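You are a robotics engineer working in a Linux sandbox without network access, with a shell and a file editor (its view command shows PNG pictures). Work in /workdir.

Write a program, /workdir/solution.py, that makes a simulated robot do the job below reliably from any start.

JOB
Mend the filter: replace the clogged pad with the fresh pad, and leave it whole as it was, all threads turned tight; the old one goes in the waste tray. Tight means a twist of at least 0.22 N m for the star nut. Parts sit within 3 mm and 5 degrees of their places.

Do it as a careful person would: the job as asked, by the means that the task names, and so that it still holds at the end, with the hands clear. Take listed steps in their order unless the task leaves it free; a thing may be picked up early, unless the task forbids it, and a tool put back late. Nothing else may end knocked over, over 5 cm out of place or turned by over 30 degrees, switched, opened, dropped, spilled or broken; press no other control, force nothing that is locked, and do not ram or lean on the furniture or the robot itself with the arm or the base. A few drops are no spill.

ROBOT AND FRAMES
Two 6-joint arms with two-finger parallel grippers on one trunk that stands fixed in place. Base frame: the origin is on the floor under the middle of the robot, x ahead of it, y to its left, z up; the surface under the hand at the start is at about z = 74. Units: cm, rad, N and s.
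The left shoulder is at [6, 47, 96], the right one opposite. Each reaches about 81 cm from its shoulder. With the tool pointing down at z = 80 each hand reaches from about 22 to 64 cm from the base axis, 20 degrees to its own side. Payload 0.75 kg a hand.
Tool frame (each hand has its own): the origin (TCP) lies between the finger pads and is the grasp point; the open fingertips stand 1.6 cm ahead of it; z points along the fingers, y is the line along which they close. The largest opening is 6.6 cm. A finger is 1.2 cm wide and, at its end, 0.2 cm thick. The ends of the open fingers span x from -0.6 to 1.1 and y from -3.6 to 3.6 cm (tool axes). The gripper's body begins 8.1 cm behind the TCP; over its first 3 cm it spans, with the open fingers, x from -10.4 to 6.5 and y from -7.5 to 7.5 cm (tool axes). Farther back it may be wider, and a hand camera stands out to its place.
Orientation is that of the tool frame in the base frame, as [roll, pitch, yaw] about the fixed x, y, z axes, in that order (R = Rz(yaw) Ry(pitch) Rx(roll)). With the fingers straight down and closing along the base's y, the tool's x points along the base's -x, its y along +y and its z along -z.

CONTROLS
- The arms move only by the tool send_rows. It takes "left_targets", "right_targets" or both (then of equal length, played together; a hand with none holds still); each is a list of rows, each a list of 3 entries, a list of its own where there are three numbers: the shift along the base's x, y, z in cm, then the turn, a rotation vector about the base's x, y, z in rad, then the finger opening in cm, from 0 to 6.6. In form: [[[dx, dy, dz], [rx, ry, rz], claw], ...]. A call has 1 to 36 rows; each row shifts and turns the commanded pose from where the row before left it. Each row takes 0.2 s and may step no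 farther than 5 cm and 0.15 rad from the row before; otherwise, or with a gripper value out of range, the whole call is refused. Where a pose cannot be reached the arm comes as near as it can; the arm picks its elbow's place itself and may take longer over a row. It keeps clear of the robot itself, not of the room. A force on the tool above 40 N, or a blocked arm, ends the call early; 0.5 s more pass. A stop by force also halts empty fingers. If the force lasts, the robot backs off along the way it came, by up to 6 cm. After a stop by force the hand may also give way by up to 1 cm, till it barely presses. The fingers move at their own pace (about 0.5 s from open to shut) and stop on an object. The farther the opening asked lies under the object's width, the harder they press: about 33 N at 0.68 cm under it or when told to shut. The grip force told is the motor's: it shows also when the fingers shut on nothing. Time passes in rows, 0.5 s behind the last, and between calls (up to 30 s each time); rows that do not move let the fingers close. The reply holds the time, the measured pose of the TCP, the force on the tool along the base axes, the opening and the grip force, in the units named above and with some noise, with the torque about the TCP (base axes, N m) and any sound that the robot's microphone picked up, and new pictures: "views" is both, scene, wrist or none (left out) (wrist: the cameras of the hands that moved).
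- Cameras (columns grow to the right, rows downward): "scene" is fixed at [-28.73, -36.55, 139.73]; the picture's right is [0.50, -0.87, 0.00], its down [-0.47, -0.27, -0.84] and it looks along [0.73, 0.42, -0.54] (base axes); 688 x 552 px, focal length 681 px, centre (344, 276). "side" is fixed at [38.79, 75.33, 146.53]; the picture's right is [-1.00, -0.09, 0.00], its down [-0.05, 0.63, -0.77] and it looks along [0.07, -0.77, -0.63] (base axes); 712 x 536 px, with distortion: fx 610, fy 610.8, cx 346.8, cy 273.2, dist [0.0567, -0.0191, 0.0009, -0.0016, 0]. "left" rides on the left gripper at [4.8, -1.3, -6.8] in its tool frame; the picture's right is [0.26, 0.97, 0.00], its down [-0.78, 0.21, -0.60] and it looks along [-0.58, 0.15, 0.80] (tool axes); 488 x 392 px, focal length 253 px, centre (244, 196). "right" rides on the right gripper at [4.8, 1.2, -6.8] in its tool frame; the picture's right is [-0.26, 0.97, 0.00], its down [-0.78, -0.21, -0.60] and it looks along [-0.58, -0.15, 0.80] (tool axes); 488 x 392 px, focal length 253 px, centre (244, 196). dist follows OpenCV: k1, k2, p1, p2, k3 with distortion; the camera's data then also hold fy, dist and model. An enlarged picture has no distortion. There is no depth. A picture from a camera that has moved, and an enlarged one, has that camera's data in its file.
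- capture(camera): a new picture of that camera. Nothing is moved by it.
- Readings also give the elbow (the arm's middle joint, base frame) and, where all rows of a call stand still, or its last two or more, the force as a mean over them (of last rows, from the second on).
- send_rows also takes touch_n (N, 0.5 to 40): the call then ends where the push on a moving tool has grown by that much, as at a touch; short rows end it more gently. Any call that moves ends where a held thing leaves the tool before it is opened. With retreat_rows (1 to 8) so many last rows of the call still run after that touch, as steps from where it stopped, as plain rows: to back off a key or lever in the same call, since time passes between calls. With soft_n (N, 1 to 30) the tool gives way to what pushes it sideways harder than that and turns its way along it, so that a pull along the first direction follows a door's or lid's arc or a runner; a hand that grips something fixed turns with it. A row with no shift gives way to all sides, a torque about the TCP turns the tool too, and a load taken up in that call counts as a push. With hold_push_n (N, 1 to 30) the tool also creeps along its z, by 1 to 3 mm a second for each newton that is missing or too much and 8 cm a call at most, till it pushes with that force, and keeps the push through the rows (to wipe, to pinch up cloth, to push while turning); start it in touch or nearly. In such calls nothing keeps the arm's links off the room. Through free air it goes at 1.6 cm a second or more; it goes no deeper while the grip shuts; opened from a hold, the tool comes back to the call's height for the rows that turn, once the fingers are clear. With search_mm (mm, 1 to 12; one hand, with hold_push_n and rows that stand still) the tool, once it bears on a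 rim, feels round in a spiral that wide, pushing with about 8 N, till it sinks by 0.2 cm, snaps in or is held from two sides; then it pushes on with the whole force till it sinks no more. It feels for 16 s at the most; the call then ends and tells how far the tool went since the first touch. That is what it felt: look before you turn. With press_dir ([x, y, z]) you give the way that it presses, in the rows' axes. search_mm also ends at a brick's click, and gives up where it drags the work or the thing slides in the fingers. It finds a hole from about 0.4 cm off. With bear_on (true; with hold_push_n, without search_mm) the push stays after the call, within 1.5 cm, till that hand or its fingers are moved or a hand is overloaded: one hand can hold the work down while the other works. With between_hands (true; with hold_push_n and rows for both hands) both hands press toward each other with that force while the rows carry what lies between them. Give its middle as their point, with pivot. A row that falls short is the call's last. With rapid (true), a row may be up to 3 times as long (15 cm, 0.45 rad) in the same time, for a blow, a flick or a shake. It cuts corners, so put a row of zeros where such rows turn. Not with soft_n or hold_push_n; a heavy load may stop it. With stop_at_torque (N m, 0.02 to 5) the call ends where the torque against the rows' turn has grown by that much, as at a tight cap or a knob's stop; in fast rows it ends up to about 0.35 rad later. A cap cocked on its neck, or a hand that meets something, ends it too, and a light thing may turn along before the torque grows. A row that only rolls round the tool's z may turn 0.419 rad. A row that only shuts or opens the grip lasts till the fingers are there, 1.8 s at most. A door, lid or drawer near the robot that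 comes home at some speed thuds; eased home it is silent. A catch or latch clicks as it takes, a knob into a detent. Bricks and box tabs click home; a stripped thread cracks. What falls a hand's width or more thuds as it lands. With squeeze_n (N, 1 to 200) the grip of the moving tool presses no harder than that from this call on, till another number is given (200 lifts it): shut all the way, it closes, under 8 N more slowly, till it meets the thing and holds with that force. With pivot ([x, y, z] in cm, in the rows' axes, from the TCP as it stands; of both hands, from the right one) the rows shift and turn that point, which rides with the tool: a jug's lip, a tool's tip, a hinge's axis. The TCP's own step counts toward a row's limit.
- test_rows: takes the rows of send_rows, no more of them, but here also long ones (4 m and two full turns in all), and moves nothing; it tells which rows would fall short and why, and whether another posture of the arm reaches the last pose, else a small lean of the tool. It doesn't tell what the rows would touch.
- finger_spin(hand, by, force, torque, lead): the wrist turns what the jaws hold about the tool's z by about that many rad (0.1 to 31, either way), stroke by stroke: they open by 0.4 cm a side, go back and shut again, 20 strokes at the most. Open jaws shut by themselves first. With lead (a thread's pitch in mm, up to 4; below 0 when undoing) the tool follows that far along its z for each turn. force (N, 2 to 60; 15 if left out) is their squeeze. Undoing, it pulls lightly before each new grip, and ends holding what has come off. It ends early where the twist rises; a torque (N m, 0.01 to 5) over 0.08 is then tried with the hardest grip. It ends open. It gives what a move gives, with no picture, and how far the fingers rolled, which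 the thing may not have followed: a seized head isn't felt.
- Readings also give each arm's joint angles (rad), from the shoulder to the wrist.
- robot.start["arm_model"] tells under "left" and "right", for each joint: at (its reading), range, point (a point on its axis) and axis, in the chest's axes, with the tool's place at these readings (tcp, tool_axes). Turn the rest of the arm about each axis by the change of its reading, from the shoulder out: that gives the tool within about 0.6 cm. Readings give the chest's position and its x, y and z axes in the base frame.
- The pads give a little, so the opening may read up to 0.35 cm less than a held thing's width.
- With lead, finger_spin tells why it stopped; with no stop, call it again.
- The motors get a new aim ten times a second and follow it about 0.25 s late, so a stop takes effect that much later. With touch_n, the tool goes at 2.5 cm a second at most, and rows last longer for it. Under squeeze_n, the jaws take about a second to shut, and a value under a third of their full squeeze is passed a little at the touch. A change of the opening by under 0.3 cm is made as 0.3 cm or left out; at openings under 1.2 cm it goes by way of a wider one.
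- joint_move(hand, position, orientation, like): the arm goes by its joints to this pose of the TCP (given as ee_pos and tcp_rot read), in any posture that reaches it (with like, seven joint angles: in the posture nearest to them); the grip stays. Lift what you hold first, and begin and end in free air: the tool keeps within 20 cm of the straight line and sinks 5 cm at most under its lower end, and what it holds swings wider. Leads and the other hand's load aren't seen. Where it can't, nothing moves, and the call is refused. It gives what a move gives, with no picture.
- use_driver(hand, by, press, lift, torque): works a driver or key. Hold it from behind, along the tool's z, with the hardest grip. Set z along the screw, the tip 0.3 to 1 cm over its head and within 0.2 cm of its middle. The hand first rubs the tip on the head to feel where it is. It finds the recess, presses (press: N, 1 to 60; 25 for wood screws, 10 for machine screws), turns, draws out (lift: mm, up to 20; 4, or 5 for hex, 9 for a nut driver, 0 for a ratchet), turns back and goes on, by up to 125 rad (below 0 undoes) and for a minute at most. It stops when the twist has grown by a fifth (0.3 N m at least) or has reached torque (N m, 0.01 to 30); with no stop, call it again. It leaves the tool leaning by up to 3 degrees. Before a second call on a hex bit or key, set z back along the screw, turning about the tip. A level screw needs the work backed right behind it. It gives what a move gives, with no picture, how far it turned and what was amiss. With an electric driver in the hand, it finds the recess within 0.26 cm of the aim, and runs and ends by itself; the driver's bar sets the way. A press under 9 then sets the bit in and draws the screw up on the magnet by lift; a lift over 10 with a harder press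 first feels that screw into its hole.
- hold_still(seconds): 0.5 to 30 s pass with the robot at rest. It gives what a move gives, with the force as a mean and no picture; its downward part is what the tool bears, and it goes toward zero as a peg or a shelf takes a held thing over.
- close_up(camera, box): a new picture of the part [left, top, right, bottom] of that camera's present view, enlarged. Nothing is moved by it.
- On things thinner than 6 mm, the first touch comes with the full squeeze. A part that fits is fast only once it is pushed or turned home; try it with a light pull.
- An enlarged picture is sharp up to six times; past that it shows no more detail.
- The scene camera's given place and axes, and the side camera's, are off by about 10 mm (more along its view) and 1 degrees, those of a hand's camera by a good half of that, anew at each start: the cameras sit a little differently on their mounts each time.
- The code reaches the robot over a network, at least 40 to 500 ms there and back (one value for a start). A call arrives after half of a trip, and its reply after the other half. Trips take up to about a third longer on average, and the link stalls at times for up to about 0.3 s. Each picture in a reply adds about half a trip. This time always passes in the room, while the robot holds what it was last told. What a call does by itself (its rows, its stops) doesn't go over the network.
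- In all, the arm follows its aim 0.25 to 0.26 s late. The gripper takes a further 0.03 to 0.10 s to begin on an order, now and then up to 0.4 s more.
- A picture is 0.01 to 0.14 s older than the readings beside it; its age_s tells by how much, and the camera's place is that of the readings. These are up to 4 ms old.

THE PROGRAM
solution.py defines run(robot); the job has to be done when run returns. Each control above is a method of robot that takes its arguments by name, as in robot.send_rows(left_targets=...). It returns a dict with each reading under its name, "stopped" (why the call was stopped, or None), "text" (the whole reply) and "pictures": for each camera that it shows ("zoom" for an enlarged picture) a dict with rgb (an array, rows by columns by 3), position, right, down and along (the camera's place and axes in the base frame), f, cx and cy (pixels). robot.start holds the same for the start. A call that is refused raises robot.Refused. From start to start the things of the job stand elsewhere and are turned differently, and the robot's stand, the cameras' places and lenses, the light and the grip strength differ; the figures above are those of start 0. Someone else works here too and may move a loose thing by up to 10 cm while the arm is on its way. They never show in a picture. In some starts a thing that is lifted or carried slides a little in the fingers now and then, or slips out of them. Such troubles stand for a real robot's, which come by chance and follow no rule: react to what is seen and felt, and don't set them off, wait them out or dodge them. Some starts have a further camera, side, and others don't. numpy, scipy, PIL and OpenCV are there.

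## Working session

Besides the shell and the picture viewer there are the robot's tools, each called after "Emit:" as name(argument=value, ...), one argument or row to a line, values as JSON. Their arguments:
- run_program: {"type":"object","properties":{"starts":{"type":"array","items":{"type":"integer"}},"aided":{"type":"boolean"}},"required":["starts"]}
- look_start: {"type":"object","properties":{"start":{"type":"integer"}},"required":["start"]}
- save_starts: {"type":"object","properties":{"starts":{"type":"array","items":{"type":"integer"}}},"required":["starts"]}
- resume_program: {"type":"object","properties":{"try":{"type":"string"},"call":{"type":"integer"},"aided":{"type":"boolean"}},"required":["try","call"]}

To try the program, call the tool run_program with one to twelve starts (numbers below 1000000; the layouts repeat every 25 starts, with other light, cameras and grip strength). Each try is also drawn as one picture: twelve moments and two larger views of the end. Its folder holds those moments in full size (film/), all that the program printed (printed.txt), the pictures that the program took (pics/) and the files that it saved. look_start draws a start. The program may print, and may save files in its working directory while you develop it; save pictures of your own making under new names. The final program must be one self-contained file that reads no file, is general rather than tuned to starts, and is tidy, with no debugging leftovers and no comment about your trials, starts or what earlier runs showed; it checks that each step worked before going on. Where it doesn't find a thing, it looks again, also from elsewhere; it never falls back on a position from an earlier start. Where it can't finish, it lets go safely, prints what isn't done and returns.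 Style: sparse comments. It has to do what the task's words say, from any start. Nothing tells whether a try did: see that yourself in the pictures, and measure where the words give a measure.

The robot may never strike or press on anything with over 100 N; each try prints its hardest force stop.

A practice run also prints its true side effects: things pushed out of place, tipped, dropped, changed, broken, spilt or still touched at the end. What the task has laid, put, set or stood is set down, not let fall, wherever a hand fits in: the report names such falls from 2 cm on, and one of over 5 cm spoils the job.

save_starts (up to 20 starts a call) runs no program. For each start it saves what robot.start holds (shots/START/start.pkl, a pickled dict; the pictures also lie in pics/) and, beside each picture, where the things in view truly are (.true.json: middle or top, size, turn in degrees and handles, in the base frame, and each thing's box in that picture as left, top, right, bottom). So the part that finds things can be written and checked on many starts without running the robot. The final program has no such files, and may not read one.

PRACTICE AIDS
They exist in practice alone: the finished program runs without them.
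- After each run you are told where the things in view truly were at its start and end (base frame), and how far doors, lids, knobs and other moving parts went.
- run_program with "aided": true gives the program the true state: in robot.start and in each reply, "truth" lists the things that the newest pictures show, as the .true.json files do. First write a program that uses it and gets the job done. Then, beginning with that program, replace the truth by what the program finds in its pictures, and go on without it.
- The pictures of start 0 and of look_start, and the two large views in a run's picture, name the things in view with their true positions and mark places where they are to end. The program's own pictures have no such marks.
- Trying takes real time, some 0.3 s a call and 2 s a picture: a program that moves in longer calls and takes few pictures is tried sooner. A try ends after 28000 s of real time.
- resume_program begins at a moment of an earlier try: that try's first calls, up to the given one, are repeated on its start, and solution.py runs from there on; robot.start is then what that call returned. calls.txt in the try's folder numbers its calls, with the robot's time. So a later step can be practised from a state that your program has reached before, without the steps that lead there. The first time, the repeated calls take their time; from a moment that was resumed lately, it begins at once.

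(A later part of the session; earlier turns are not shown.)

```bash
cd /workdir && cat solution.py | sed -n 860,1250p
```

```text
    def use(self, arm):
        """Sends the other arm out of the way."""
        for other in self.arms:
            rest = other.over((28, 0.9 * other.shoulder[1], CRUISE + 8))
            if other is not arm and apart(other.tool, rest) > 3:
                other.travel(rest)

    def look_at(self, arm, point, height, twist=0.0):
        self.use(arm)
        goal = arm.over(point + UP * height, twist) @ shift(0.36 * (height + 6.8) - 4.8)
        try:
            arm.travel(arm.leaned(goal, EASY_REACH, point), claw=OPEN)
        except Mishap:
            if arm.reply['stopped']:
                raise
            arm.reset_command()
        return arm.look()

    def rest(self, part, T):
        part.pose = levelled(T, STUD_TOP if part is self.foot else part.size[2]) if tilt_of(T) < 3 * DEG else T

    def sight(self, view, part, spread):
        """Refines a resting part's pose from a picture."""
        found = part.fit([view], part.pose, spread, sure=GOOD_FIT)
        if found.quality < FAIR_FIT:
            wide = part.fit([view], part.pose, np.multiply(spread, 2.5), 400)
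            if wide.quality > FAIR_FIT + 0.1:
                found = wide
            elif found.quality < FAIR_FIT - 0.07 or apart(found.pose, wide.pose) > 0.2:
                raise self.lose(part)
        self.rest(part, found.pose)

    def sight_load(self, arm, into=None):
        """Measures how the load sits in the fingers, and checks that what it goes into is still in place."""
        part, view = arm.load, arm.look()
        found = part.fit([view], view.tool @ arm.held, (1.5, 3, 1.5, 0.25, 0.1, 0.2), sure=GOOD_FIT)
        for enough, slides in ((GOOD_FIT, [shift()]), (FAIR_FIT + 0.1, SLIDES)):
            if found.quality < enough:
                wide = max((part.fit([view], view.tool @ slide @ arm.held, (6, 12, 3, 1.0, 0.15, 0.6), 400)
                            for slide in slides), key=lambda f: f.quality)
                found = wide if wide.quality > found.quality + 0.03 else found
        if found.quality < FAIR_FIT - 0.05:
            raise Mishap(f'the {part.name} does not sit in the fingers as it should')
        arm.held = inv(view.tool) @ found.pose
        view.cover(apply(found.pose, part.hull))
        if into:
            found = fit([view], into.shape, into.pose, (0.5, 0.5, 2, 0.4, 0.4, 0.2))
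            if found.share > 0.1 and found.quality < FAIR_FIT - 0.15:
                raise self.lose(into)
            if part.round and found.quality > FAIR_FIT:
                self.rest(into, found.pose)
        return view

    def refine_studs(self, view, studs, spread):
        found = fit([view], stud_shape(NUT_SEAT, self.foot.shape.solids, studs), self.foot.pose, spread)
        if found.quality > FAIR_FIT - 0.1:
            self.rest(self.foot, found.pose)

    def sight_studs(self):
        """Measures the studs from where the hand holds a plate over them, and checks the topmost plate."""
        arm = self.main
        self.use(arm)
        tool = min((self.foot.pose @ R @ shift(1.5, 0, STUD_TOP + 3.5) @ DOWN for R in self.foot.turns()),
                   key=lambda T: abs(arm.twist(T)))
        arm.travel(arm.leaned(tool, EASY_REACH + 1), claw=OPEN)
        view = arm.look()
        self.sight(view, self.foot, (0.5, 0.5, 2, 0.4, 0.4, 0.2))
        if not any(part.round for part in self.stack):
            self.refine_studs(view, STUDS, (0.2, 0.2, 0.7, 0.1, 0.1, 0.08))
            for part in self.stack[-1:]:
                part.pose = self.foot.pose @ part.seat
                self.sight(view, part, (1, 1, 1, 0.15, 0.15, 0.3))
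                if abs(self.off_seat(part)[2]) > 0.4:
                    raise self.lose(part)

    def other_nuts(self, part):
        return [self.foot.pose @ nut.seat if nut in self.stack else nut.pose
                for nut in self.nuts if nut is not part and nut not in self.lost]

    def may_lie(self, part, T):
        """Whether T is on the table, and not inside the filter, whose steel looks much like other things."""
        if not (10 < T[0, 3] < 67 and abs(T[1, 3]) < 66):
            return False
        if part is self.foot or part.round:
            return True
        core = np.vstack([rectangle(*np.multiply(part.size[:2], k), min(part.size[2], 1.2) * 0.6) for k in (0.3, 0.7)])
        return all(distance_to(apply(T, core[:, :3]), self.foot.pose, solid - [[0, 0, 0], [0, 0, 0.15]]) > 0
                   for solid in self.foot.shape.solids)

    def guesses(self, view, part, centre, span):
        """Poses at which a picture may show the part flat on the table, the likeliest first."""
        if part.round:
            others = [view.on_plane(view.pixels(apply(T, UP * KNOB_MIDDLE)), TABLE + KNOB_MIDDLE)
                      for T in self.other_nuts(part)]
            found = [upright(*spot[:2], 0) for spot in red_spots(view, TABLE + KNOB_MIDDLE, 3.6)
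                     if all(norm(spot - other) > 2.5 for other in others)]
        else:
            tops = distinct(rectangles(view, *part.size[:2], (*centre, TABLE + part.size[2]), span), 30)
            found = [T for T in (shift(z=-part.size[2]) @ top for top in tops) if part.matches(view, T, False)]
        if part is self.foot:
            spots = red_spots(view, TABLE + NUT_SEAT + KNOB_MIDDLE, 3.6)
            found[:0] = [upright(*(a + b)[:2] / 2, np.arctan2(*(a - b)[1::-1]))
                         for a, b in combinations(spots, 2) if 8.3 < norm(a - b) < 11]
        return [T for T in found if self.may_lie(part, T)]

    def fallen_guesses(self, views, part, centre):
        """Lists of poses at which a fallen part may lie, the likelier ones first."""
        if part.round:
            for body in sorted(red_bodies(views, 3.6), key=lambda T: norm(T[:2, 3] - centre)):
                if all(norm(body[:3, 3] - apply(T, UP * KNOB_MIDDLE)) > 2 for T in self.other_nuts(part)):
                    yield [body @ rest @ shift(z=-KNOB_MIDDLE) for rest in NUT_RESTS]
            return
        if norm(self.foot.pose[:2, 3] - centre) < 8:
            yield [self.foot.pose @ T for T in (part.seat, shift(z=NUT_SEAT), shift(z=STUD_TOP),
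                                                *(shift(z=STUD_TOP - 1) @ spin(y=k * DEG) for k in (-12, 12)))]
        for tilts in ([spin()], TILTS):
            peaks = [(score, top @ shift(z=-part.size[2])) for view in views for tilt in tilts
                     for z in np.arange(-12 * np.sin(tilt_of(tilt)), 13, 1.5) + TABLE + part.size[2]
                     for score, top in rectangles(view, *part.size[:2], (*centre, z), 40, tilt)]
            peaks = [(score, T) for score, T in peaks
                     if -0.8 < part.lowest(T) - TABLE < (STUD_TOP + 1 if apart(T, self.foot.pose) < 11 else 3)]
            yield [T for T in distinct(peaks, 80)
                   if sum(part.matches(view, T) for view in views) > 1 and self.may_lie(part, T)][:14]

    def best_fit(self, views, part, guesses, spread, trials=200):
        fits = [part.fit(views, T if part.pose is None else part.turned_like(T, part.pose), spread, trials)
                for T in guesses]
        least = FAIR_FIT + (0.05 if len(views) == 1 else -0.03)
        return max((f for f in fits if f.quality > least and f.share > 0.4 and self.may_lie(part, f.pose)),
                   key=lambda f: f.support, default=Fit())

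    def spot(self, arm, part, place, again=True):
        """Looks for a part on and around a place; returns whether it is there."""
        twist = 1.6 * np.sign(arm.bearing(place)) * (place[0, 3] < STAND[1, 0] + 7)
        view = self.look_at(arm, apply(place, (0, 0, 7 if part is self.foot else 0)), 17, twist)
        spread = (1.5, 1.5, 3, 0.5, 0.5, 0.3) if arm.calibrated else (3, 3, 5, 0.8, 0.8, 1)
        found = near = part.fit([view], place, spread, 200)
        if near.quality < GOOD_FIT or part in self.lost or not arm.calibrated:
            found = self.best_fit([view], part, [place] + self.guesses(view, part, place[:2, 3], 52)[:6], spread)
            unmoved = part.pose is not None and apart(near.pose, part.pose) < 0.7 and arm.calibrated
            if unmoved and near.quality > max(FAIR_FIT - 0.05, found.quality - 0.08):
                found = near
        if found.pose is None:
            return False
        self.rest(part, found.pose)
        if again and apart(place, found.pose) > 4:
            return self.spot(arm, part, part.pose, False)
        if not arm.calibrated and part is not self.tray:
            return self.calibrate(arm, part)
        return True

    def survey(self, arm, part, place, again=True):
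        """Looks from three sides for a part that may have fallen; returns whether it is there."""
        self.prepare(arm)
        centre, found = place[:2, 3], Fit()
        point = np.r_[centre, TABLE + np.clip(16 - apart(place, self.foot.pose), 1, 7)]
        views = [self.look_at(arm, point, 17, twist) for twist in (0, 1.6, -1.6)]
        for guesses in self.fallen_guesses(views, part, centre):
            found = max(found, self.best_fit(views, part, guesses, (6, 6, 5, 0.6, 0.6, 0.7)), key=lambda f: f.support)
            if found.quality > GOOD_FIT:
                break
        if found.pose is None:
            return False
        self.rest(part, found.pose)
        if again and apart(place, found.pose) > 6:
            return self.survey(arm, part, part.pose, False)
        off = self.off_seat(part)
        if norm(off[:2]) < 0.6 and abs(off[2]) < 0.4 + THREAD * part.round and tilt_of(part.pose) < 10 * DEG:
            self.restack(self.stack + [part])
        return True

    def overviews(self, part):
        """Pictures of the whole table, each with the middle and the span of what it shows."""
        self.use(None)
        yield View(self.robot.capture(camera='scene')['pictures']['scene']), (42, 0), 110
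        if part.pose is None:
            yield View(self.robot.start['pictures']['scene']), (42, 0), 110
        last = (35, -12) if part.pose is None else part.pose[:2, 3]
        points = [(x, y) for x in (24, 44) for y in (-52, -36, -20, -6, 6, 20, 36, 52)]
        for x, y in sorted(points, key=lambda point: norm(np.subtract(point, last))):
            twist = np.sign(y) * (1.6 if x < 30 else -0.6)
            yield self.look_at(self.nearest(shift(y=y)), np.array([x, y, TABLE]), 28, twist), (x, y), 80

    def likely_places(self, part):
        if part.pose is not None:
            yield upright(*part.pose[:2, 3], yaw_of(part.pose))
        for view, centre, span in self.overviews(part):
            yield from [T for T in part.patches(view) if self.may_lie(part, T)][:1]
            yield from self.guesses(view, part, centre, span)[:2]

    def find(self, part):
        fallen = part.seat is not None and part.pose is not None
        if fallen and apart(part.pose, self.foot.pose) < 15:
            self.unstack(part)
            self.locate(self.main, self.foot)
        search = self.survey if fallen else self.spot
        if not any(search(self.nearest(place), part, place) for place in self.likely_places(part)):
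            raise Trouble(f'the {part.name} is nowhere to be seen')
        self.lost.remove(part)
        self.main = self.main or min(self.arms, key=lambda arm: self.nut_stretch(arm, self.foot.pose))

    def locate(self, arm, part):
        """Takes a fresh look at a part, with the arm that is to handle it."""
        if part in self.stack:
            self.locate(arm, self.foot)
            part.pose = self.foot.pose @ part.seat
            return
        if part.round or part is self.tray or self.is_astray(part):
            self.prepare(arm)
        if not self.spot(arm, part, part.pose):
            raise self.lose(part)

    def is_astray(self, part):
        return tilt_of(part.pose) > 10 * DEG or part.lowest(part.pose) > TABLE + 0.7

    def prepare(self, arm):
        """Calibrates an arm on the nearest flat thing, unless that has been done."""
        if not arm.calibrated:
            flat = [thing for thing in self.lying() if not (thing.round or thing is self.tray or self.is_astray(thing))]
            self.locate(arm, min(flat + [self.foot], key=lambda thing: norm(thing.pose[:3, 3] - arm.shoulder)))

    def calibrate(self, arm, part):
        """Calibrates an arm on six views of a part; returns whether they agree."""
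        arm.sightings, arm.finger_marks, views = [], [], []
        top = STUD_TOP if part is self.foot else part.size[2]
        for twist, height in ((0, 17), (1.5, 18), (-1.5, 18), (-0.6, 11), (0.7, 11), (2.6, 12)):
            views.append(self.look_at(arm, apply(part.pose, (0, 0, top - 2)), height, twist))
            spread = (2, 2, 3, 0.8, 0.8, 0.6) if len(arm.sightings) < 3 else (1, 1, 1, 0.4, 0.4, 0.3)
            found = part.fit(views[-1:], part.pose, spread, 400)
            if found.quality > FAIR_FIT:
                arm.note(views[-1], found)
                part.pose, _ = arm.calibrate(part.pose)
        arm.mark_fingers(views)
        part.pose, misfits = arm.calibrate(part.pose)
        arm.calibrated = np.sum(np.less(misfits, 4)) >= 4
        if not arm.calibrated:
            arm.offsets, arm.mount_error = np.zeros(6), np.zeros(6)
        return arm.calibrated


# ---------------------------------------------------------------- handling

HAND = np.array([(x, y, -8.1) for x in np.linspace(-10.4, 6.5, 7) for y in np.linspace(-7.5, 7.5, 6)]
                + [(x, y, -5.9) for x in (4, 5.7) for y in (-2, 0, 2)]
                + [(FINGER_X + k * (0.5 + 0.3 * t), side * (3.55 + 0.47 * t), TIP - t)
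                   for t in (0, 1.5, 3, 4.5, 6) for k in (-1, 1) for side in (-1, 1)])
WORKSPACE = (57.0, 60.0)
LEANS = (-40 * DEG, 50 * DEG)
SWING = 2.7
NUT_CLAW = 5.2
BARRED = 100


class Handler(Bench):
    """Chooses grips and places, and carries parts."""

    def __init__(self, robot):
        super().__init__(robot)
        self.missed = []

    def obstacles(self, *ignored):
        found = [(np.eye(4), STAND)]
        if not any(thing is self.foot or thing in self.stack for thing in ignored):
            found.append((self.foot.pose, box(LENGTH + 1, 5.8, 0, 12.0)))
        return found + [(thing.pose, thing.solid) for thing in self.lying() if thing not in ignored]

    def strain(self, arm, tool, obstacles):
        """How unwelcome a tool pose is for its reach, room, earlier misses and wrist angles."""
        points = apply(tool, HAND)
        room = min(distance_to(points, T, solid) for T, solid in obstacles)
        misses = sum(norm(step_between(T, tool) * (3, 3, 3, 1, 1, 1)) < 1.2 for T in self.missed)
        bend, twist = arm.bend(tool), abs(arm.twist(tool))
        return (2 * max(arm.stretch(tool) - EASY_REACH, 0) ** 2 + 4 * max(2.0 - room, 0) ** 2 + 2 * misses
                + 30 * max(abs(bend - 1.25) - 0.8, 0) + 0.2 * twist + BARRED * (twist > SWING))

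    def strains(self, arm, part, T, obstacles):
        """The strain of each grip (rows) and turn (columns) on the part at T."""
        return np.array([[awkward + self.strain(arm, T @ R @ grip, obstacles) for R in part.turns()]
                         for awkward, grip in part.grips])

    def checked_strains(self, arm, part, T, obstacles):
        """Bars awkward grips on the filter, and those that the robot refuses near its stand."""
        strains = self.strains(arm, part, T, obstacles)
        for k, j in np.argwhere(strains < BARRED):
            awkward, grip = part.grips[k]
            tool = arm.leaned(T @ part.turns()[j] @ grip)
            if T[2, 3] > TABLE + 3 and awkward > 1.5:
                strains[k, j] += BARRED
            elif distance_to(apply(tool, HAND), np.eye(4), STAND) < 3 and not arm.reaches(tool):
                strains[k, j] += BARRED
        return strains

    def taking(self, arm, part):
        return self.checked_strains(arm, part, part.pose, self.obstacles(part))

    def giving(self, arm, part, place, into):
        return self.checked_strains(arm, part, place, self.obstacles(into, *[part] * (part not in self.stack)))

    def best_grip(self, arm, part, place, into):
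        """(strain, grip, end pose) of the easiest way for this arm to take the part to a place."""
        here, there = self.taking(arm, part), self.giving(arm, part, place, into)
        total = here[:, :, None] + there[:, None, :]
        if into is self.foot and part in self.plates:
            total += 3 * (1 - np.eye(2))  # a plate goes back the same way round
        k, first, last = np.unravel_index(total.argmin(), total.shape)
        turns = part.turns()
        return total.min(), turns[first] @ part.grips[k][1], place @ turns[last] @ inv(turns[first])

    def free_spot(self, part, legs):
        """(strain, place) of the handiest place on the bare table for these (arm, strain of each grip) legs."""
        obstacles, arms = self.obstacles(*[part] * (part not in self.stack)), [arm for arm, _ in legs]
        outline = np.vstack([rectangle(part.size[0], part.size[1] + 2, 0)[::2, :3], (0, 0, 0)])
        spots = []
        for x, y in np.mgrid[24:55:2, -58:59:2].reshape(2, -1).T:
            stretch = {arm: arm.stretch(shift(x, y, TABLE + 2) @ DOWN) for arm in self.arms}
            if max(stretch[arm] for arm in arms) > EASY_REACH + 12:
                continue
            cost = 0.1 * apart(shift(x, y), self.foot.pose) + 0.15 * max(32 - x, 0)
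            cost += 0.3 * sum(max(s - 55 if arm in arms else 70 - s, 0) for arm, s in stretch.items())
            for yaw in np.arange(0, np.pi, np.pi / (1 if part.round else 2 if len(arms) == 1 else 6)):
                T = upright(x, y, yaw)
                points = apply(T, outline)
                room = min(distance_to(points, P, solid) for P, solid in obstacles)
                if room > 1.5 and (np.abs(points[:, :2]) < WORKSPACE).all():
                    spots.append((cost + 0.6 * max(3 - room, 0), T))
        if not spots:
            raise Trouble(f'there is no room for the {part.name}')
        best = (np.inf,)
        for cost, T in sorted(spots, key=lambda spot: spot[0])[:400]:
            if cost + sum(np.min(other_end) for _, other_end in legs) > best[0]:
                break
            strain = sum((other_end + self.strains(arm, part, T, obstacles).min(1)).min() for arm, other_end in legs)
            best = min(best, (cost + strain, strain, T), key=lambda spot: spot[0])
        return best[1:]

    def reach_round(self, arm, part, tool, depth):
        """Lowers the open fingers round a part to this pose, after a last look from depth above."""
        self.missed.append(tool)
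        before, back = part.pose, UP if part.round else part.pose[:3, 2]
        arm.travel(arm.leaned(shift(*back * (depth + 0.3)) @ tool),
                   claw=NUT_CLAW if part.round and part in self.stack else OPEN)
        self.sight(arm.look(), part, (0.7, 0.7, 1.5, 0.25, 0.25, 0.15))
        moved = part.pose @ inv(before)
        if part.round:
            moved = shift(*apply(part.pose, UP * KNOB_MIDDLE) - apply(before, UP * KNOB_MIDDLE))
        goal = arm.leaned(moved @ tool)
        arm.settle(shift(*back * depth) @ goal, 0.15, 0.45, 0.8, 4)
        arm.move(goal, speed=0.6)
        arm.settle(goal, 0.35, 0.3, 0.18, 2)
        if arm.miss(goal)[0][2] < -0.55:
            raise Mishap(f'the fingers did not get round the {part.name}')

    def grasp(self, arm, part):
        arm.fingers(0)
        held = inv(arm.tool) @ part.pose
        if not -0.5 < arm.gap - part.size[np.abs(held[1, :3]).argmax()] < 0.2:
            raise Mishap(f'the fingers did not close on the {part.name}')
        arm.load, arm.held, arm.held_gap, self.missed = part, held, arm.gap, []
        arm.relax()

    def lift(self, arm):
        part = arm.load
        if part in self.stack:
            arm.rise(self.foot.pose[2, 3] + STUD_TOP + 1.5 - part.pose[2, 3], 1.0)
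            self.unstack(part)
        else:
            under = STAND[1, 0] + 2.5 - apply(part.pose, part.hull)[:, 0].min()
            if under > 0:
                arm.move(shift(z=0.8) @ arm.tool, shift(under, 0, 0.8) @ arm.tool, speed=1.0)
            arm.rise(2.0, 1.0)
        self.sight_load(arm)

    def pick(self, arm, part, place, into=None):
        """Picks a part up in the way that suits a place, and returns the pose it is to have there."""
        self.locate(arm, part)
        _, grip, place = self.best_grip(arm, part, place, into)
        self.reach_round(arm, part, part.pose @ grip, part.size[2] + 0.4)
        self.grasp(arm, part)
        self.lift(arm)
        return place

    def release(self, arm):
        part, arm.load = arm.load, None
        part.pose = levelled(arm.tool @ arm.held)
        arm.relax()
        arm.fingers(NUT_CLAW if part.round else OPEN)

    def put(self, arm, place, into=None, blind=False):
        part = arm.load
```

```bash
cd /workdir && cat solution.py | sed -n 1250,1630p
```

```text
        def goal(height):
            T = arm.leaned(place @ inv(arm.held))
            return shift(z=height + part.lowest(place) - part.lowest(T @ arm.held)) @ T

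        arm.travel(goal(4.0))
        if not blind:
            self.sight_load(arm, into)
        arm.settle(goal(4.0), 0.3, 1.0, 1.0, 3)
        arm.move(goal(-0.3), speed=0.8)
        if not blind and arm.miss(goal(0))[0][2] < -0.7:
            raise Mishap(f'something lies in the way of the {part.name}')
        self.release(arm)
        arm.rise(4.0)

    def put_aside(self, arm, blind=False):
        """Lays the load on a free spot, as nearly upright as the hand can lean."""
        lean = np.clip(np.arctan2(-arm.held[0, 2], -arm.held[2, 2]), *LEANS)
        resting = pose((spin(y=lean) @ DOWN @ arm.held)[:3, :3])
        resting = shift(z=-arm.load.lowest(resting)) @ resting
        as_held = replace(arm.load, grips=[(0, resting @ inv(arm.held))])
        _, spot = self.free_spot(as_held, [(arm, 0)])
        R = as_held.turns()[self.strains(arm, as_held, spot, self.obstacles()).argmin()]
        self.put(arm, spot @ R @ resting, blind=blind)

    def set_aside(self, part):
        if part in self.stack:
            part.pose = self.foot.pose @ part.seat
        arm, strains = self.taker_of(part)
        self.put(arm, self.pick(arm, part, self.free_spot(part, [(arm, strains)])[1]))

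    def turn_up(self, nut):
        """Turns a fallen nut toward upright, about the line between the fingers."""
        top, obstacles, options = nut.pose[:3, 2], self.obstacles(nut), []
        on_filter = nut.lowest(nut.pose) > TABLE + 3
        step = 30 if abs(top[2]) > 0.9 else 90 if on_filter and abs(top[2]) < 0.3 else 180
        for yaw in np.arctan2(top[1], top[0]) + np.arange(0, 360, step) * DEG:
            tilt = np.arctan2(top[:2] @ heading(yaw), top[2])
            for lean in np.linspace(*LEANS, 10):
                tool = shift(*apply(nut.pose, UP * KNOB_MIDDLE)) @ spin(z=yaw) @ spin(y=lean) @ fingertips(0, -0.5)
                cost = 8 * abs(lean - tilt - np.clip(lean - tilt, *LEANS)) + abs(lean - tilt / 2)
                if on_filter:
                    cost = 20 * abs(tool[:3, 1] @ self.foot.pose[:3, 0]) + abs(lean)  # between barb and stud
                options += [(cost + self.strain(arm, tool, obstacles) + 3 * (arm is not self.main), arm, tool)
                            for arm in self.arms]
        for _, arm, tool in sorted(options, key=lambda option: option[0])[:20]:
            if arm.reaches(arm.leaned(tool)):
                break
        else:
            raise Trouble('a star nut lies out of reach')
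        self.prepare(arm)
        self.use(arm)
        self.reach_round(arm, nut, tool, 3.4)
        self.grasp(arm, nut)
        self.lift(arm)
        self.put_aside(arm)
        self.lose(nut)

    def drag_clear(self, part):
        """Slides a plate that is hard to get round to a better place, with the fingertips pressed on its top."""
        obstacles, ways = self.obstacles(part), []
        outline = rectangle(*part.size[:2], 0)[:, :3]
        for way in (length * heading(k * DEG) for length in (4, 7, 10) for k in range(0, 360, 30)):
            swept = np.vstack([apply(shift(*way * t) @ part.pose, outline) for t in (0.4, 0.7, 1)])
            if min(distance_to(swept, *obstacle) for obstacle in obstacles[1:]) > 0.3:
                strain = min(self.strains(arm, part, shift(*way) @ part.pose, obstacles).min() for arm in self.arms)
                ways.append((strain + 0.3 * norm(way), way))
        presses = replace(part, grips=[(abs(lean), spin(z=np.pi / 2) @ fingertips(0, part.size[2], lean))
                                       for lean in (0, 0.3, -0.3, 0.6, -0.6)])
        strains = np.array([self.checked_strains(arm, presses, part.pose, obstacles) for arm in self.arms])
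        if not ways or strains.min() > BARRED:
            raise Trouble(f'the {part.name} lies out of reach')
        way = min(ways, key=lambda option: option[0])[1]
        hand, k, j = np.unravel_index(strains.argmin(), strains.shape)
        arm, self.missed = self.arms[hand], []
        self.locate(arm, part)
        before, tool = part.pose, part.pose @ part.turns()[j] @ presses.grips[k][1]
        arm.travel(arm.leaned(shift(z=3) @ tool), claw=OPEN)
        arm.move(arm.leaned(shift(z=0.5) @ tool), speed=0.6)
        arm.send([(arm.command, OPEN)] * 8 + arm.rows_to([shift(*way) @ arm.tool], 0.6, OPEN),
                 hold_push_n=4, press_dir=[0, 0, -1])
        arm.retreat(CRUISE)
        part.pose = shift(*way) @ before
        self.locate(arm, part)
        if apart(before, part.pose) < 1:
            raise Mishap(f'the {part.name} does not slide')

    def taker_of(self, part):
        """The arm that picks the part up most easily, and the strain of each grip."""
        arms = [self.main] if part in self.stack else self.arms
        return min(((arm, self.taking(arm, part).min(1)) for arm in arms),
                   key=lambda leg: leg[1].min() - (leg[0] is self.main))

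    def arm_for(self, part, place, into, arms):
        """The one of these arms that takes the part to a place; None if it first had to be moved elsewhere."""
        direct = {arm: self.best_grip(arm, part, place, into)[0] for arm in arms
                  if arm is self.main or part not in self.stack}
        arm = min(direct, key=direct.get)
        if direct[arm] < 4:
            return arm
        first = self.taker_of(part)
        if first[1].min() + 5 * len(self.missed) > 25 and not part.round and part not in self.stack:
            self.drag_clear(part)
            return None
        last = min(((other, self.giving(other, part, place, into).min(1)) for other in arms),
                   key=lambda leg: leg[1].min())
        strain, spot = self.free_spot(part, [first, last])
        if direct[arm] < strain + 3 or apart(spot, part.pose) < 2 and not self.missed:
            return arm
        self.put(first[0], self.pick(first[0], part, spot))
        return None


# ---------------------------------------------------------------- the job

LEAD = PITCH * SWING / np.pi
SEARCH = [shift()] * 2 + [shift(*0.18 * heading(k * DEG)) for k in (0, 180, 90, 270, 45, 225, 135, 315)]
WIGGLE = ((0.25, 0, 0), (0.55, 0, 0), (0.2, 0, 3), (0.2, 0, -3), (0.35, 180, 0), (0.4, 90, 0), (0.4, 270, 0),
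          (0.8, 0, 0), (0.6, 180, 0), (0.6, 90, 0), (0.6, 270, 0))  # cm, direction and twist in degrees
MOST_SLIDE, MOST_TURN = 3.2, 12 * DEG
TIGHT, AIMED_TORQUE = 0.38, 0.47  # N m as read, which includes the wrist's friction


class Job(Handler):
    def __init__(self, robot):
        super().__init__(robot)
        self.origin, self.within_reach, self.discarded = None, False, False

    def bring_near(self):
        """Draws the filter a little closer by its stack of plates, if a nut is too far to turn."""
        arm = self.main
        self.locate(arm, self.foot)
        if self.origin is None:
            self.origin = self.foot.pose
        places = [(way + abs(angle) / MOST_TURN,
                   shift(*way * heading(arm.bearing(self.origin))) @ self.origin @ spin(z=angle))
                  for way in np.linspace(0, MOST_SLIDE, 17) for angle in (0, -MOST_TURN, MOST_TURN)]
        _, place = min(places, key=lambda p: p[0] + 3 * max(self.nut_stretch(arm, p[1]) - EASY_REACH + 0.3, 0))
        if apart(place, self.foot.pose) > 0.9:
            tool = min((self.foot.pose @ R @ fingertips(0, 6.1) for R in self.foot.turns()),
                       key=lambda T: abs(arm.twist(T)))
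            self.reach_round(arm, self.foot, tool, 4.2)
            arm.fingers(0)
            if arm.gap < 5.3:
                raise Mishap('the fingers did not close on the filter')
            held, bias = inv(arm.tool) @ self.foot.pose, arm.bias
            goal = upright(*place[:2, 3], yaw_of(place), self.foot.pose[2, 3]) @ inv(held)
            arm.move(goal, speed=0.4)
            arm.settle(goal, 0.5, 0.6, 0.6, 3)
            arm.bias, self.foot.pose = bias, levelled(arm.tool @ held)
            arm.relax()
            arm.fingers(OPEN)
            arm.rise(7.0)
        self.within_reach = True

    def thread(self, arm, place):
        """Slides the load down over its stud or studs."""
        part = arm.load
        turns = part.turns() if part.round else [part.turned_like(np.eye(4), inv(self.foot.pose) @ place)]

        def goals(height):
            return [self.foot.pose @ shift(part.seat[0, 3], 0, height) @ R @ inv(arm.held) for R in turns]

        def goal(height):
            return min(goals(height), key=lambda T: abs(wrap(yaw_of(T) - yaw_of(arm.tool))))

        def is_past(height):
            return arm.miss(goal(height))[0][2] > 0.4

        def feel_past(height):
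            for aside in SEARCH:
                arm.move(goal(height + 1.3))
                self.sight_load(arm)
                arm.move(aside @ goal(height + 0.6), speed=0.4)
                arm.settle(aside @ goal(height + 0.45), 0.08, 0.3, 0.3, 5)
                arm.move(aside @ goal(height - 0.9), speed=0.4)
                if is_past(height):
                    return
            raise Mishap(f'the {part.name} does not go on')

        def wiggle_past(height):
            arm.move(goal(height - 0.9), speed=0.4)
            x, y = arm.miss(goal(height))[0][:2] + 0.1 * heading(arm.bearing(arm.tool))
            for size, direction, twist in WIGGLE:
                if is_past(height):
                    return
                aside = shift(*size * heading(np.arctan2(y, x) + direction * DEG))
                arm.move(aside @ goal(height - 0.75) @ spin(z=twist * DEG), speed=0.15)
            if not is_past(height):
                raise Mishap(f'the {part.name} catches on the step of a stud')

        # A nut is first held beside its stud, so that one picture shows both.
        starts = [T @ shift(-2.5 * part.round) for T in goals(STUD_TOP + 2)]
        arm.travel(min(starts, key=lambda T: abs(arm.twist(T)) + 2 * max(arm.stretch(T) - EASY_REACH, 0)))
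        view = self.sight_load(arm, self.foot)
        if part.round:
            self.refine_studs(view, [part.seat[0, 3]], (0.1, 0.1, 0.2, 0.25, 0.25, 0.08))
        feel_past(STUD_TOP)
        if not part.round:
            wiggle_past(NUT_SEAT)
        seat = part.seat[2, 3] + THREAD * part.round
        arm.move(goal(seat - 0.3), speed=0.8)
        if arm.miss(goal(seat))[0][2] < -0.6:
            raise Mishap(f'the {part.name} sticks on its way down')
        self.restack(self.stack + [part])
        self.release(arm)

    def go_to_nut(self, nut, twist):
        arm = self.main
        height = 0 if nut.pose is None or nut in self.tight else np.clip(self.off_seat(nut)[2], 0, THREAD)
        self.locate(arm, nut)
        nut.pose = shift(z=height) @ nut.pose
        self.reach_round(arm, nut, arm.over(apply(nut.pose, (0, 0, 2.5)), twist), 2.9)

    def regrip(self, nut, twist):
        """Closes the fingers on a nut on its stud with the wrist at this angle; returns its height over its seat."""
        arm = self.main
        arm.roll(twist - arm.twist(arm.tool))
        self.sight(arm.look(), nut, (0.5, 0.5, 7, 0.2, 0.2, 0.15))
        arm.settle(arm.over(apply(nut.pose, (0, 0, 2.5)), twist), 0.16, 0.35, 0.35, 4)
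        self.grasp(arm, nut)
        return self.off_seat(nut)[2]

    def unscrew(self, nut):
        arm, undone = self.main, 0.0
        self.go_to_nut(nut, SWING)
        for _ in range(20):
            undone = max(undone, self.regrip(nut, SWING) - 0.2) + LEAD
            arm.roll(-2 * SWING, LEAD)
            nut.pose = levelled(arm.tool @ arm.held)
            if undone >= THREAD:
                before = arm.tool
                arm.rise(0.6)
                if arm.tool[2, 3] > before[2, 3] + 0.25:
                    self.lift(arm)
                    return
            self.release(arm)
        raise Trouble('a star nut does not come off')

    def screw_down(self, nut):
        arm = self.main
        if apart(arm.tool, self.foot.pose @ nut.seat) > 1 or arm.tool[2, 3] > nut.pose[2, 3] + 3.2:
            self.go_to_nut(nut, -SWING)
        for _ in range(20):
            height = self.regrip(nut, -SWING)
            if not arm.roll(2 * SWING, -LEAD - 0.3, 0.1 if height < 0.35 else 0.4, stop_at_torque=0.2):
                break
            self.release(arm)
        else:
            raise Trouble('a star nut does not get tight')
        torque = 0.0
        for _ in range(20):
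            arm.roll(0.03)
            torque = max(torque, arm.reply[arm.hand + '_ft_torque'][2])
            if torque >= AIMED_TORQUE:
                break
        self.release(arm)
        arm.retreat(CRUISE)
        if torque < TIGHT:
            raise Mishap('a star nut is not tight yet')
        if height > 0.45 and nut not in self.tight:
            self.take_off(nut)
            raise Mishap('a star nut jammed above its seat')
        self.tight.append(nut)

    def in_tray(self, part):
        return bool((np.abs(apply(inv(self.tray.pose) @ part.pose, part.hull)) < (9, 5.5, 2.8)).all())

    def take_off(self, part):
        if part.round:
            self.unscrew(part)
            self.put_aside(self.main)
        elif part is self.clogged:
            self.discard()
        else:
            self.set_aside(part)

    def discard(self):
        pad, floor = self.clogged, shift(z=0.4)
        if pad in self.stack:
            pad.pose = self.foot.pose @ pad.seat
        if self.in_tray(pad):
            for thing in (self.tray, pad):
                self.locate(self.nearest(pad.pose), thing)
            self.discarded = self.in_tray(pad)
            return
        arm = self.arm_for(pad, self.tray.pose @ floor, self.tray, self.arms)
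        if arm:
            self.locate(arm, self.tray)
            self.put(arm, self.pick(arm, pad, self.tray.pose @ floor, self.tray), self.tray)

    def put_on(self, part):
        if self.arm_for(part, self.foot.pose @ part.seat, self.foot, [self.main]):
            self.sight_studs()
            self.thread(self.main, self.pick(self.main, part, self.foot.pose @ part.seat, self.foot))
            if not part.round:
                self.main.rise(self.foot.pose[2, 3] + STUD_TOP + 3.5 - self.main.tool[2, 3])

    def step(self):
        """Does the next thing that the job needs; returns False when nothing is left."""
        if self.lost:
            self.find(self.lost[0])
            return True
        astray = [thing for thing in self.lying() if thing.seat is not None and self.is_astray(thing)]
        slack = [nut for nut in self.nuts if nut in self.stack and nut not in self.tight]
        if not self.within_reach:
            self.bring_near()
        elif astray:
            part = max(astray, key=lambda part: part.pose[2, 3])
            (self.turn_up if part.round else self.set_aside)(part)
        elif self.stack != self.wanted[:len(self.stack)]:
            self.take_off(self.stack[-1])
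        elif not self.discarded:
            self.discard()
        elif slack:
            self.screw_down(slack[0])
        elif len(self.stack) < len(self.wanted):
            self.put_on(self.wanted[len(self.stack)])
        elif len(self.tight) < 2 * len(self.nuts):
            self.screw_down(self.tight[-2])  # each nut eases the other
        else:
            self.use(None)
            return False
        return True

    def recover(self):
        """Empties the hands and lifts them clear."""
        for arm in self.arms:
            part = arm.load
            if part and arm.holds() and part not in self.stack:
                arm.retreat(CRUISE)
                self.put_aside(arm, blind=True)
            elif part:
                self.release(arm)
            elif arm.claw == 0:
                arm.fingers(min(max(arm.gap + 1.7, NUT_CLAW), OPEN))
            if part and part not in self.lost:
                self.lost.append(part)
            arm.retreat(CRUISE)

    def work(self):
        upset, setbacks = False, Counter()
        for _ in range(150):
            try:
                if upset:
                    self.recover()
                upset = False
                if not self.step():
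                    return
            except (Mishap, self.robot.Refused) as mishap:
                upset, stage = True, (len(self.stack), self.discarded)
                setbacks[stage] += 1
                if setbacks[stage] > 8:
                    raise Trouble(str(mishap)) from mishap
                print(f'Trying again: {mishap}.')
        raise Trouble('it makes no headway')

    def give_up(self):
        for _ in range(3):
            with suppress(Mishap, Trouble, self.robot.Refused):
                self.recover()
                self.use(None)
                break
        undone = ['the clogged pad is not in the waste tray'] * (not self.discarded)
        undone += [f'the {part.name} is not on the filter' for part in self.wanted if part not in self.stack]
        undone += ['the star nuts are not both made tight'] * (len(set(self.tight)) < len(self.nuts))
        print('Not done: ' + '; '.join(undone or ['the last check of the nuts']) + '.')


def run(robot):
    job = Job(robot)
    try:
        job.work()
    except Trouble as trouble:
        print(f'Giving up: {trouble}.')
        job.give_up()
    else:
        print('The filter has the fresh pad and tight nuts; the clogged pad lies in the waste tray.')
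```

```bash
cd /workdir && ls runs/040_start189 runs/040_start189/film; tail -30 runs/040_start189/printed.txt; ls runs/040_start189/pics | tail -60 | tr '\n' ' '; cat mont.py
```

```text
runs/040_start189:
calls.txt
film
film.png
fits.pkl
log.pkl
pics
printed.txt
solution.py
surveys.pkl
trace.txt

runs/040_start189/film:
00_0s.png
01_38s.png
02_59s.png
03_94s.png
04_141s.png
05_181s.png
06_253s.png
07_303s.png
08_393s.png
09_563s.png
10_630s.png
11_684s.png
star nut slip. | star nut is not where it should be. | Giving up: the star nut is nowhere to be seen | Not done: the clogged pad is not in the waste
252_left.json 252_left.png 255_right.json 255_right.png 259_left.json 259_left.png 262_right.json 262_right.png 265_left.json 265_left.png 267_left.json 267_left.png 270_left.json 270_left.png 272_left.json 272_left.png 274_left.json 274_left.png 276_left.json 276_left.png 278_left.json 278_left.png 281_left.json 281_left.png 283_left.json 283_left.png 285_left.json 285_left.png 288_right.json 288_right.png 291_left.json 291_left.png 295_right.json 295_right.png 297_left.json 297_left.png 299_left.json 299_left.png 301_left.json 301_left.png 303_left.json 303_left.png 305_left.json 305_left.png 308_left.json 308_left.png 310_left.json 310_left.png 312_left.json 312_left.png 314_left.json 314_left.png 316_left.json 316_left.png 320_right.json 320_right.png 322_right.json 322_right.png 323_scene.json 323_scene.png import cv2,glob,numpy as np,sys
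def mont(ims,cols=3,h=392,out='/workdir/pics/a.png'):
    ims=[cv2.resize(i,None,fx=h/i.shape[0],fy=h/i.shape[0],interpolation=cv2.INTER_AREA if h<i.shape[0] else cv2.INTER_CUBIC) for i in ims]
    rows=[np.hstack(ims[i:i+cols]) for i in range(0,len(ims),cols)]
    w=max(r.shape[1] for r in rows)
    cv2.imwrite(out,np.vstack([np.pad(r,((0,0),(0,w-r.shape[1]),(0,0))) for r in rows]))
if __name__=='__main__':
    fs=sys.argv[3:];ims=[]
    for f in fs:
        i=cv2.imread(f);cv2.putText(i,f.split('/')[-1][:-4],(5,18),0,0.55,(255,0,255),1);ims.append(i)
    mont(ims,int(sys.argv[1]),int(sys.argv[2]))
```

```bash
cd /workdir && tail -20 runs/040_start178/printed.txt; tail -50 runs/040_start189/trace.txt | cut -c1-200
```

```text
star nut slip. | head plate slip. | collector plate slip. | clogged pad slip. | feed plate slip. | coarse pad slip. | star nut is not where it should be. | star nut slip. | Giving up: the star nut is nowhere to be seen | Not done: the star nut is not on the filter; 
       star nut [34.7, -3.1, 84.6] -103.0 0
       clogged pad [35.8, 1.6, 77.9] -103.0 0
       waste tray [52.0, -30.0, 75.4] -90.0 0
find c157 star nut
  fit#91 c159 spot filter q0.81 s66 v0.93 [-0.2  0.1  0.8] [ 0.12 -0.35 -0.01] 
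survey c159 left star nut [36.   7.7 74. ]
   survey#2 -> False [36.   7.7 85.4] tilt 0  {'([34.7, -3.1, 84.6], 0)', '([18.2, 2.6, 75.8], 93)', '([18.2, 2.5, 75.8], 94)'}
survey c171 left star nut [17.5  2.1 74. ]
  fit#92 c177 survey star nut q0.50 s2 v0.33 [-0.1 -0.  -1.2] [-0.53 -0.02  0.53] TINT [48.6 -1.8 85.4] tilt 90
  fit#93 c177 survey star nut q0.51 s2 v0.62 [ 1.5  1.1 -0.6] [ 0.36 -0.42 -0.49] TINT [50.7  0.3 85.4] tilt 88
survey c177 left star nut [50.7  0.3 85.4] 
   survey#4 -> False [49.7 -0.2 85.4] tilt 88  {'([34.7, -3.1, 84.6], 0)', '([18.1, 2.5, 75.7], 90)'}
   survey#4 -> False [49.7 -0.2 85.4] tilt 88  {'([34.7, -3.1, 84.6], 0)', '([18.1, 2.5, 75.7], 90)'}
survey c191 left star nut [17.5  1.8 74. ]
survey c197 left star nut [50.5 -0.  85.3] 
   survey#6 -> False [49.6 -0.6 85.3] tilt 90  {'([34.7, -3.1, 84.6], 0)', '([18.1, 2.5, 75.7], 90)'}
   survey#6 -> False [49.6 -0.6 85.3] tilt 90  {'([34.7, -3.1, 84.6], 0)', '([18.1, 2.5, 75.7], 90)'}
survey c206 left star nut [18.   3.4 74. ]
   survey#7 -> False [49.6 -0.6 85.3] tilt 90  {'([34.7, -3.1, 84.6], 0)', '([18.1, 2.5, 75.7], 90)'}
survey c222 left star nut [18.1  3.4 74. ]
   survey#8 -> False [49.6 -0.6 85.3] tilt 90  {'([34.7, -3.1, 84.6], 0)', '([18.1, 2.5, 75.7], 90)'}
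survey c231 left star nut [17.7  1.6 74. ]
  fit#94 c237 survey star nut q0.54 s2 v0.23 [-0.1 -1.7  0.2] [-0.52 -0.19 -0.16]  [50.2 -2.7 85.1] tilt 88
  fit#95 c237 survey star nut q0.54 s2 v0.22 [-0.5 -1.6 -0.1] [-0.53 -0.03 -0.18]  [50.2 -2.7 85.1] tilt 88
  fit#96 c237 survey star nut q0.56 s2 v0.22 [ 0.7 -1.7 -0.2] [-0.44 -0.37 -0.17]  [50.2 -2.7 85.1] tilt 88
  fit#97 c237 survey star nut q0.53 s2 v0.74 [ 1.2  1.7 -0.2] [ 0.22 -0.53 -0.36]  [51.   0.5 85.1] tilt 88
survey c237 left star nut [51.   0.5 85.1] 
   survey#10 -> False [50.4 -0.4 85.2] tilt 88  {'([34.7, -3.1, 84.6], 0)', '([18.1, 2.5, 75.7], 90)'}
   survey#10 -> False [50.4 -0.4 85.2] tilt 88  {'([34.7, -3.1, 84.6], 0)', '([18.1, 2.5, 75.7], 90)'}
survey c252 left star nut [18.5  3.2 74. ]
   survey#11 -> False [50.4 -0.4 85.2] tilt 88  {'([34.7, -3.1, 84.6], 0)', '([18.1, 2.5, 75.7], 90)'}
survey c260 left star nut [18.3  1.1 74. ]
  fit#98 c266 survey star nut q0.52 s2 v0.71 [1.3 1.3 0.1] [ 0.29 -0.53 -0.51]  [51.1  0.5 85.1] tilt 88
survey c266 left star nut [51.1  0.5 85.1] 
   survey#13 -> False [50.5 -0.5 85.2] tilt 88  {'([34.7, -3.1, 84.6], 0)', '([18.1, 2.5, 75.7], 90)'}
   survey#13 -> False [50.5 -0.5 85.2] tilt 88  {'([34.7, -3.1, 84.6], 0)', '([18.1, 2.5, 75.7], 90)'}
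Giving up: the star nut is nowhere to be seen.
give_up c277
recover c277
   !! c277 None []
       filter foot [35.8, 1.6, 79.7] -103.0 0
       fresh pad [54.5, -9.3, 74.4] -101.0 0
       collector plate [35.8, 1.6, 79.1] -103.0 0
       feed plate [35.8, 1.6, 80.5] -103.0 0
       coarse pad [35.8, 1.6, 81.6] -103.0 0
       head plate [35.8, 1.6, 83.9] -103.0 0
       star nut [18.1, 2.5, 75.7] 51.0 90
       star nut [34.7, -3.1, 84.6] -103.0 0
       clogged pad [35.8, 1.6, 77.9] -103.0 0
Not done: the clogged pad is not in the waste tray; the fresh pad is not on the filter; the star nut is not on the filter; the star nuts are not both made tight.
```

```bash
cd /workdir && ls runs/040_start189/pics | grep png | awk -F_ '$1>=159 && $1<=192' | tr '\n' ' '; python3 mont.py 3 392 $(ls runs/040_start189/pics/*.png | awk -F/ '{split($NF,a,"_"); if (a[1]>=159 && a[1]<=184) print}' | head -12)
```

```text
162_left.png 164_left.png 166_left.png 169_left.png 171_left.png 174_left.png 177_left.png 185_left.png 186_scene.png 192_left.png 
```

View /workdir/pics/a.png

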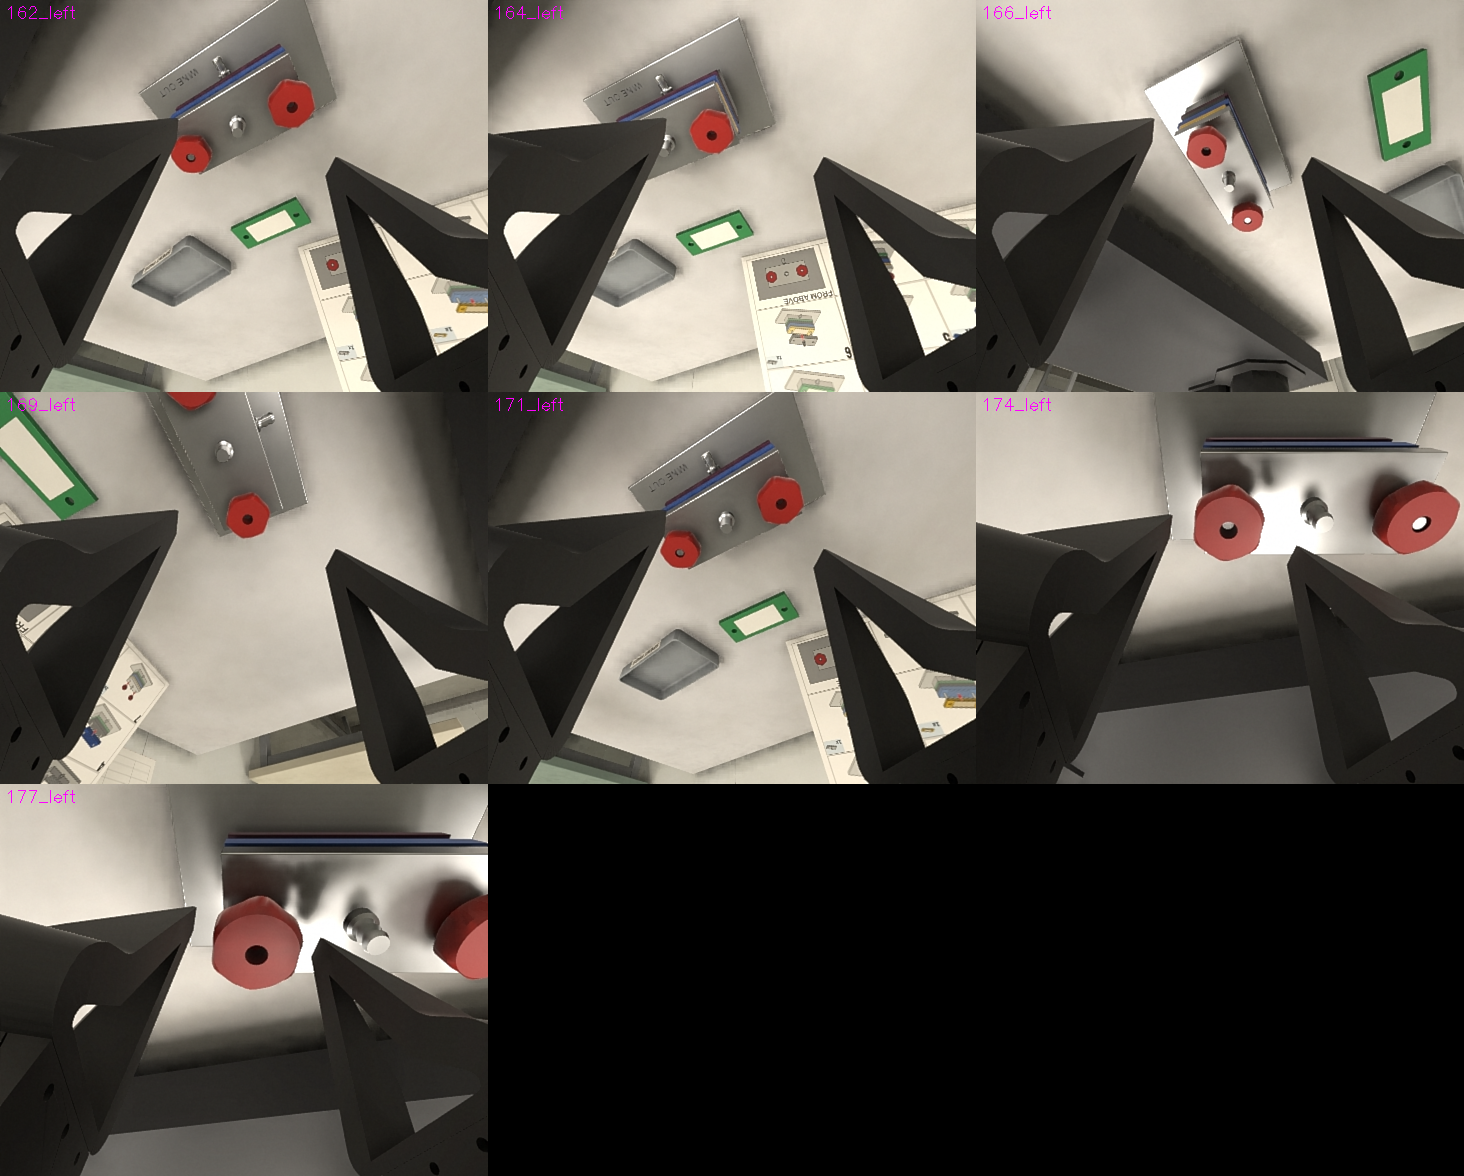

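```bash
cd /workdir && ls runs/040_start189/pics | grep png | awk -F_ '$1>=185 && $1<=240' | tr '\n' ' '; python3 mont.py 4 300 $(ls runs/040_start189/pics/*.png | awk -F/ '{split($NF,a,"_"); if (a[1]>=192 && a[1]<=240) print}' | head -16)
```

```text
185_left.png 186_scene.png 192_left.png 194_left.png 197_left.png 199_left.png 201_scene.png 203_left.png 205_left.png 207_left.png 210_left.png 212_left.png 214_left.png 217_left.png 219_left.png 221_left.png 224_right.png 228_left.png 230_left.png 232_left.png 234_left.png 237_left.png 239_left.png 
```

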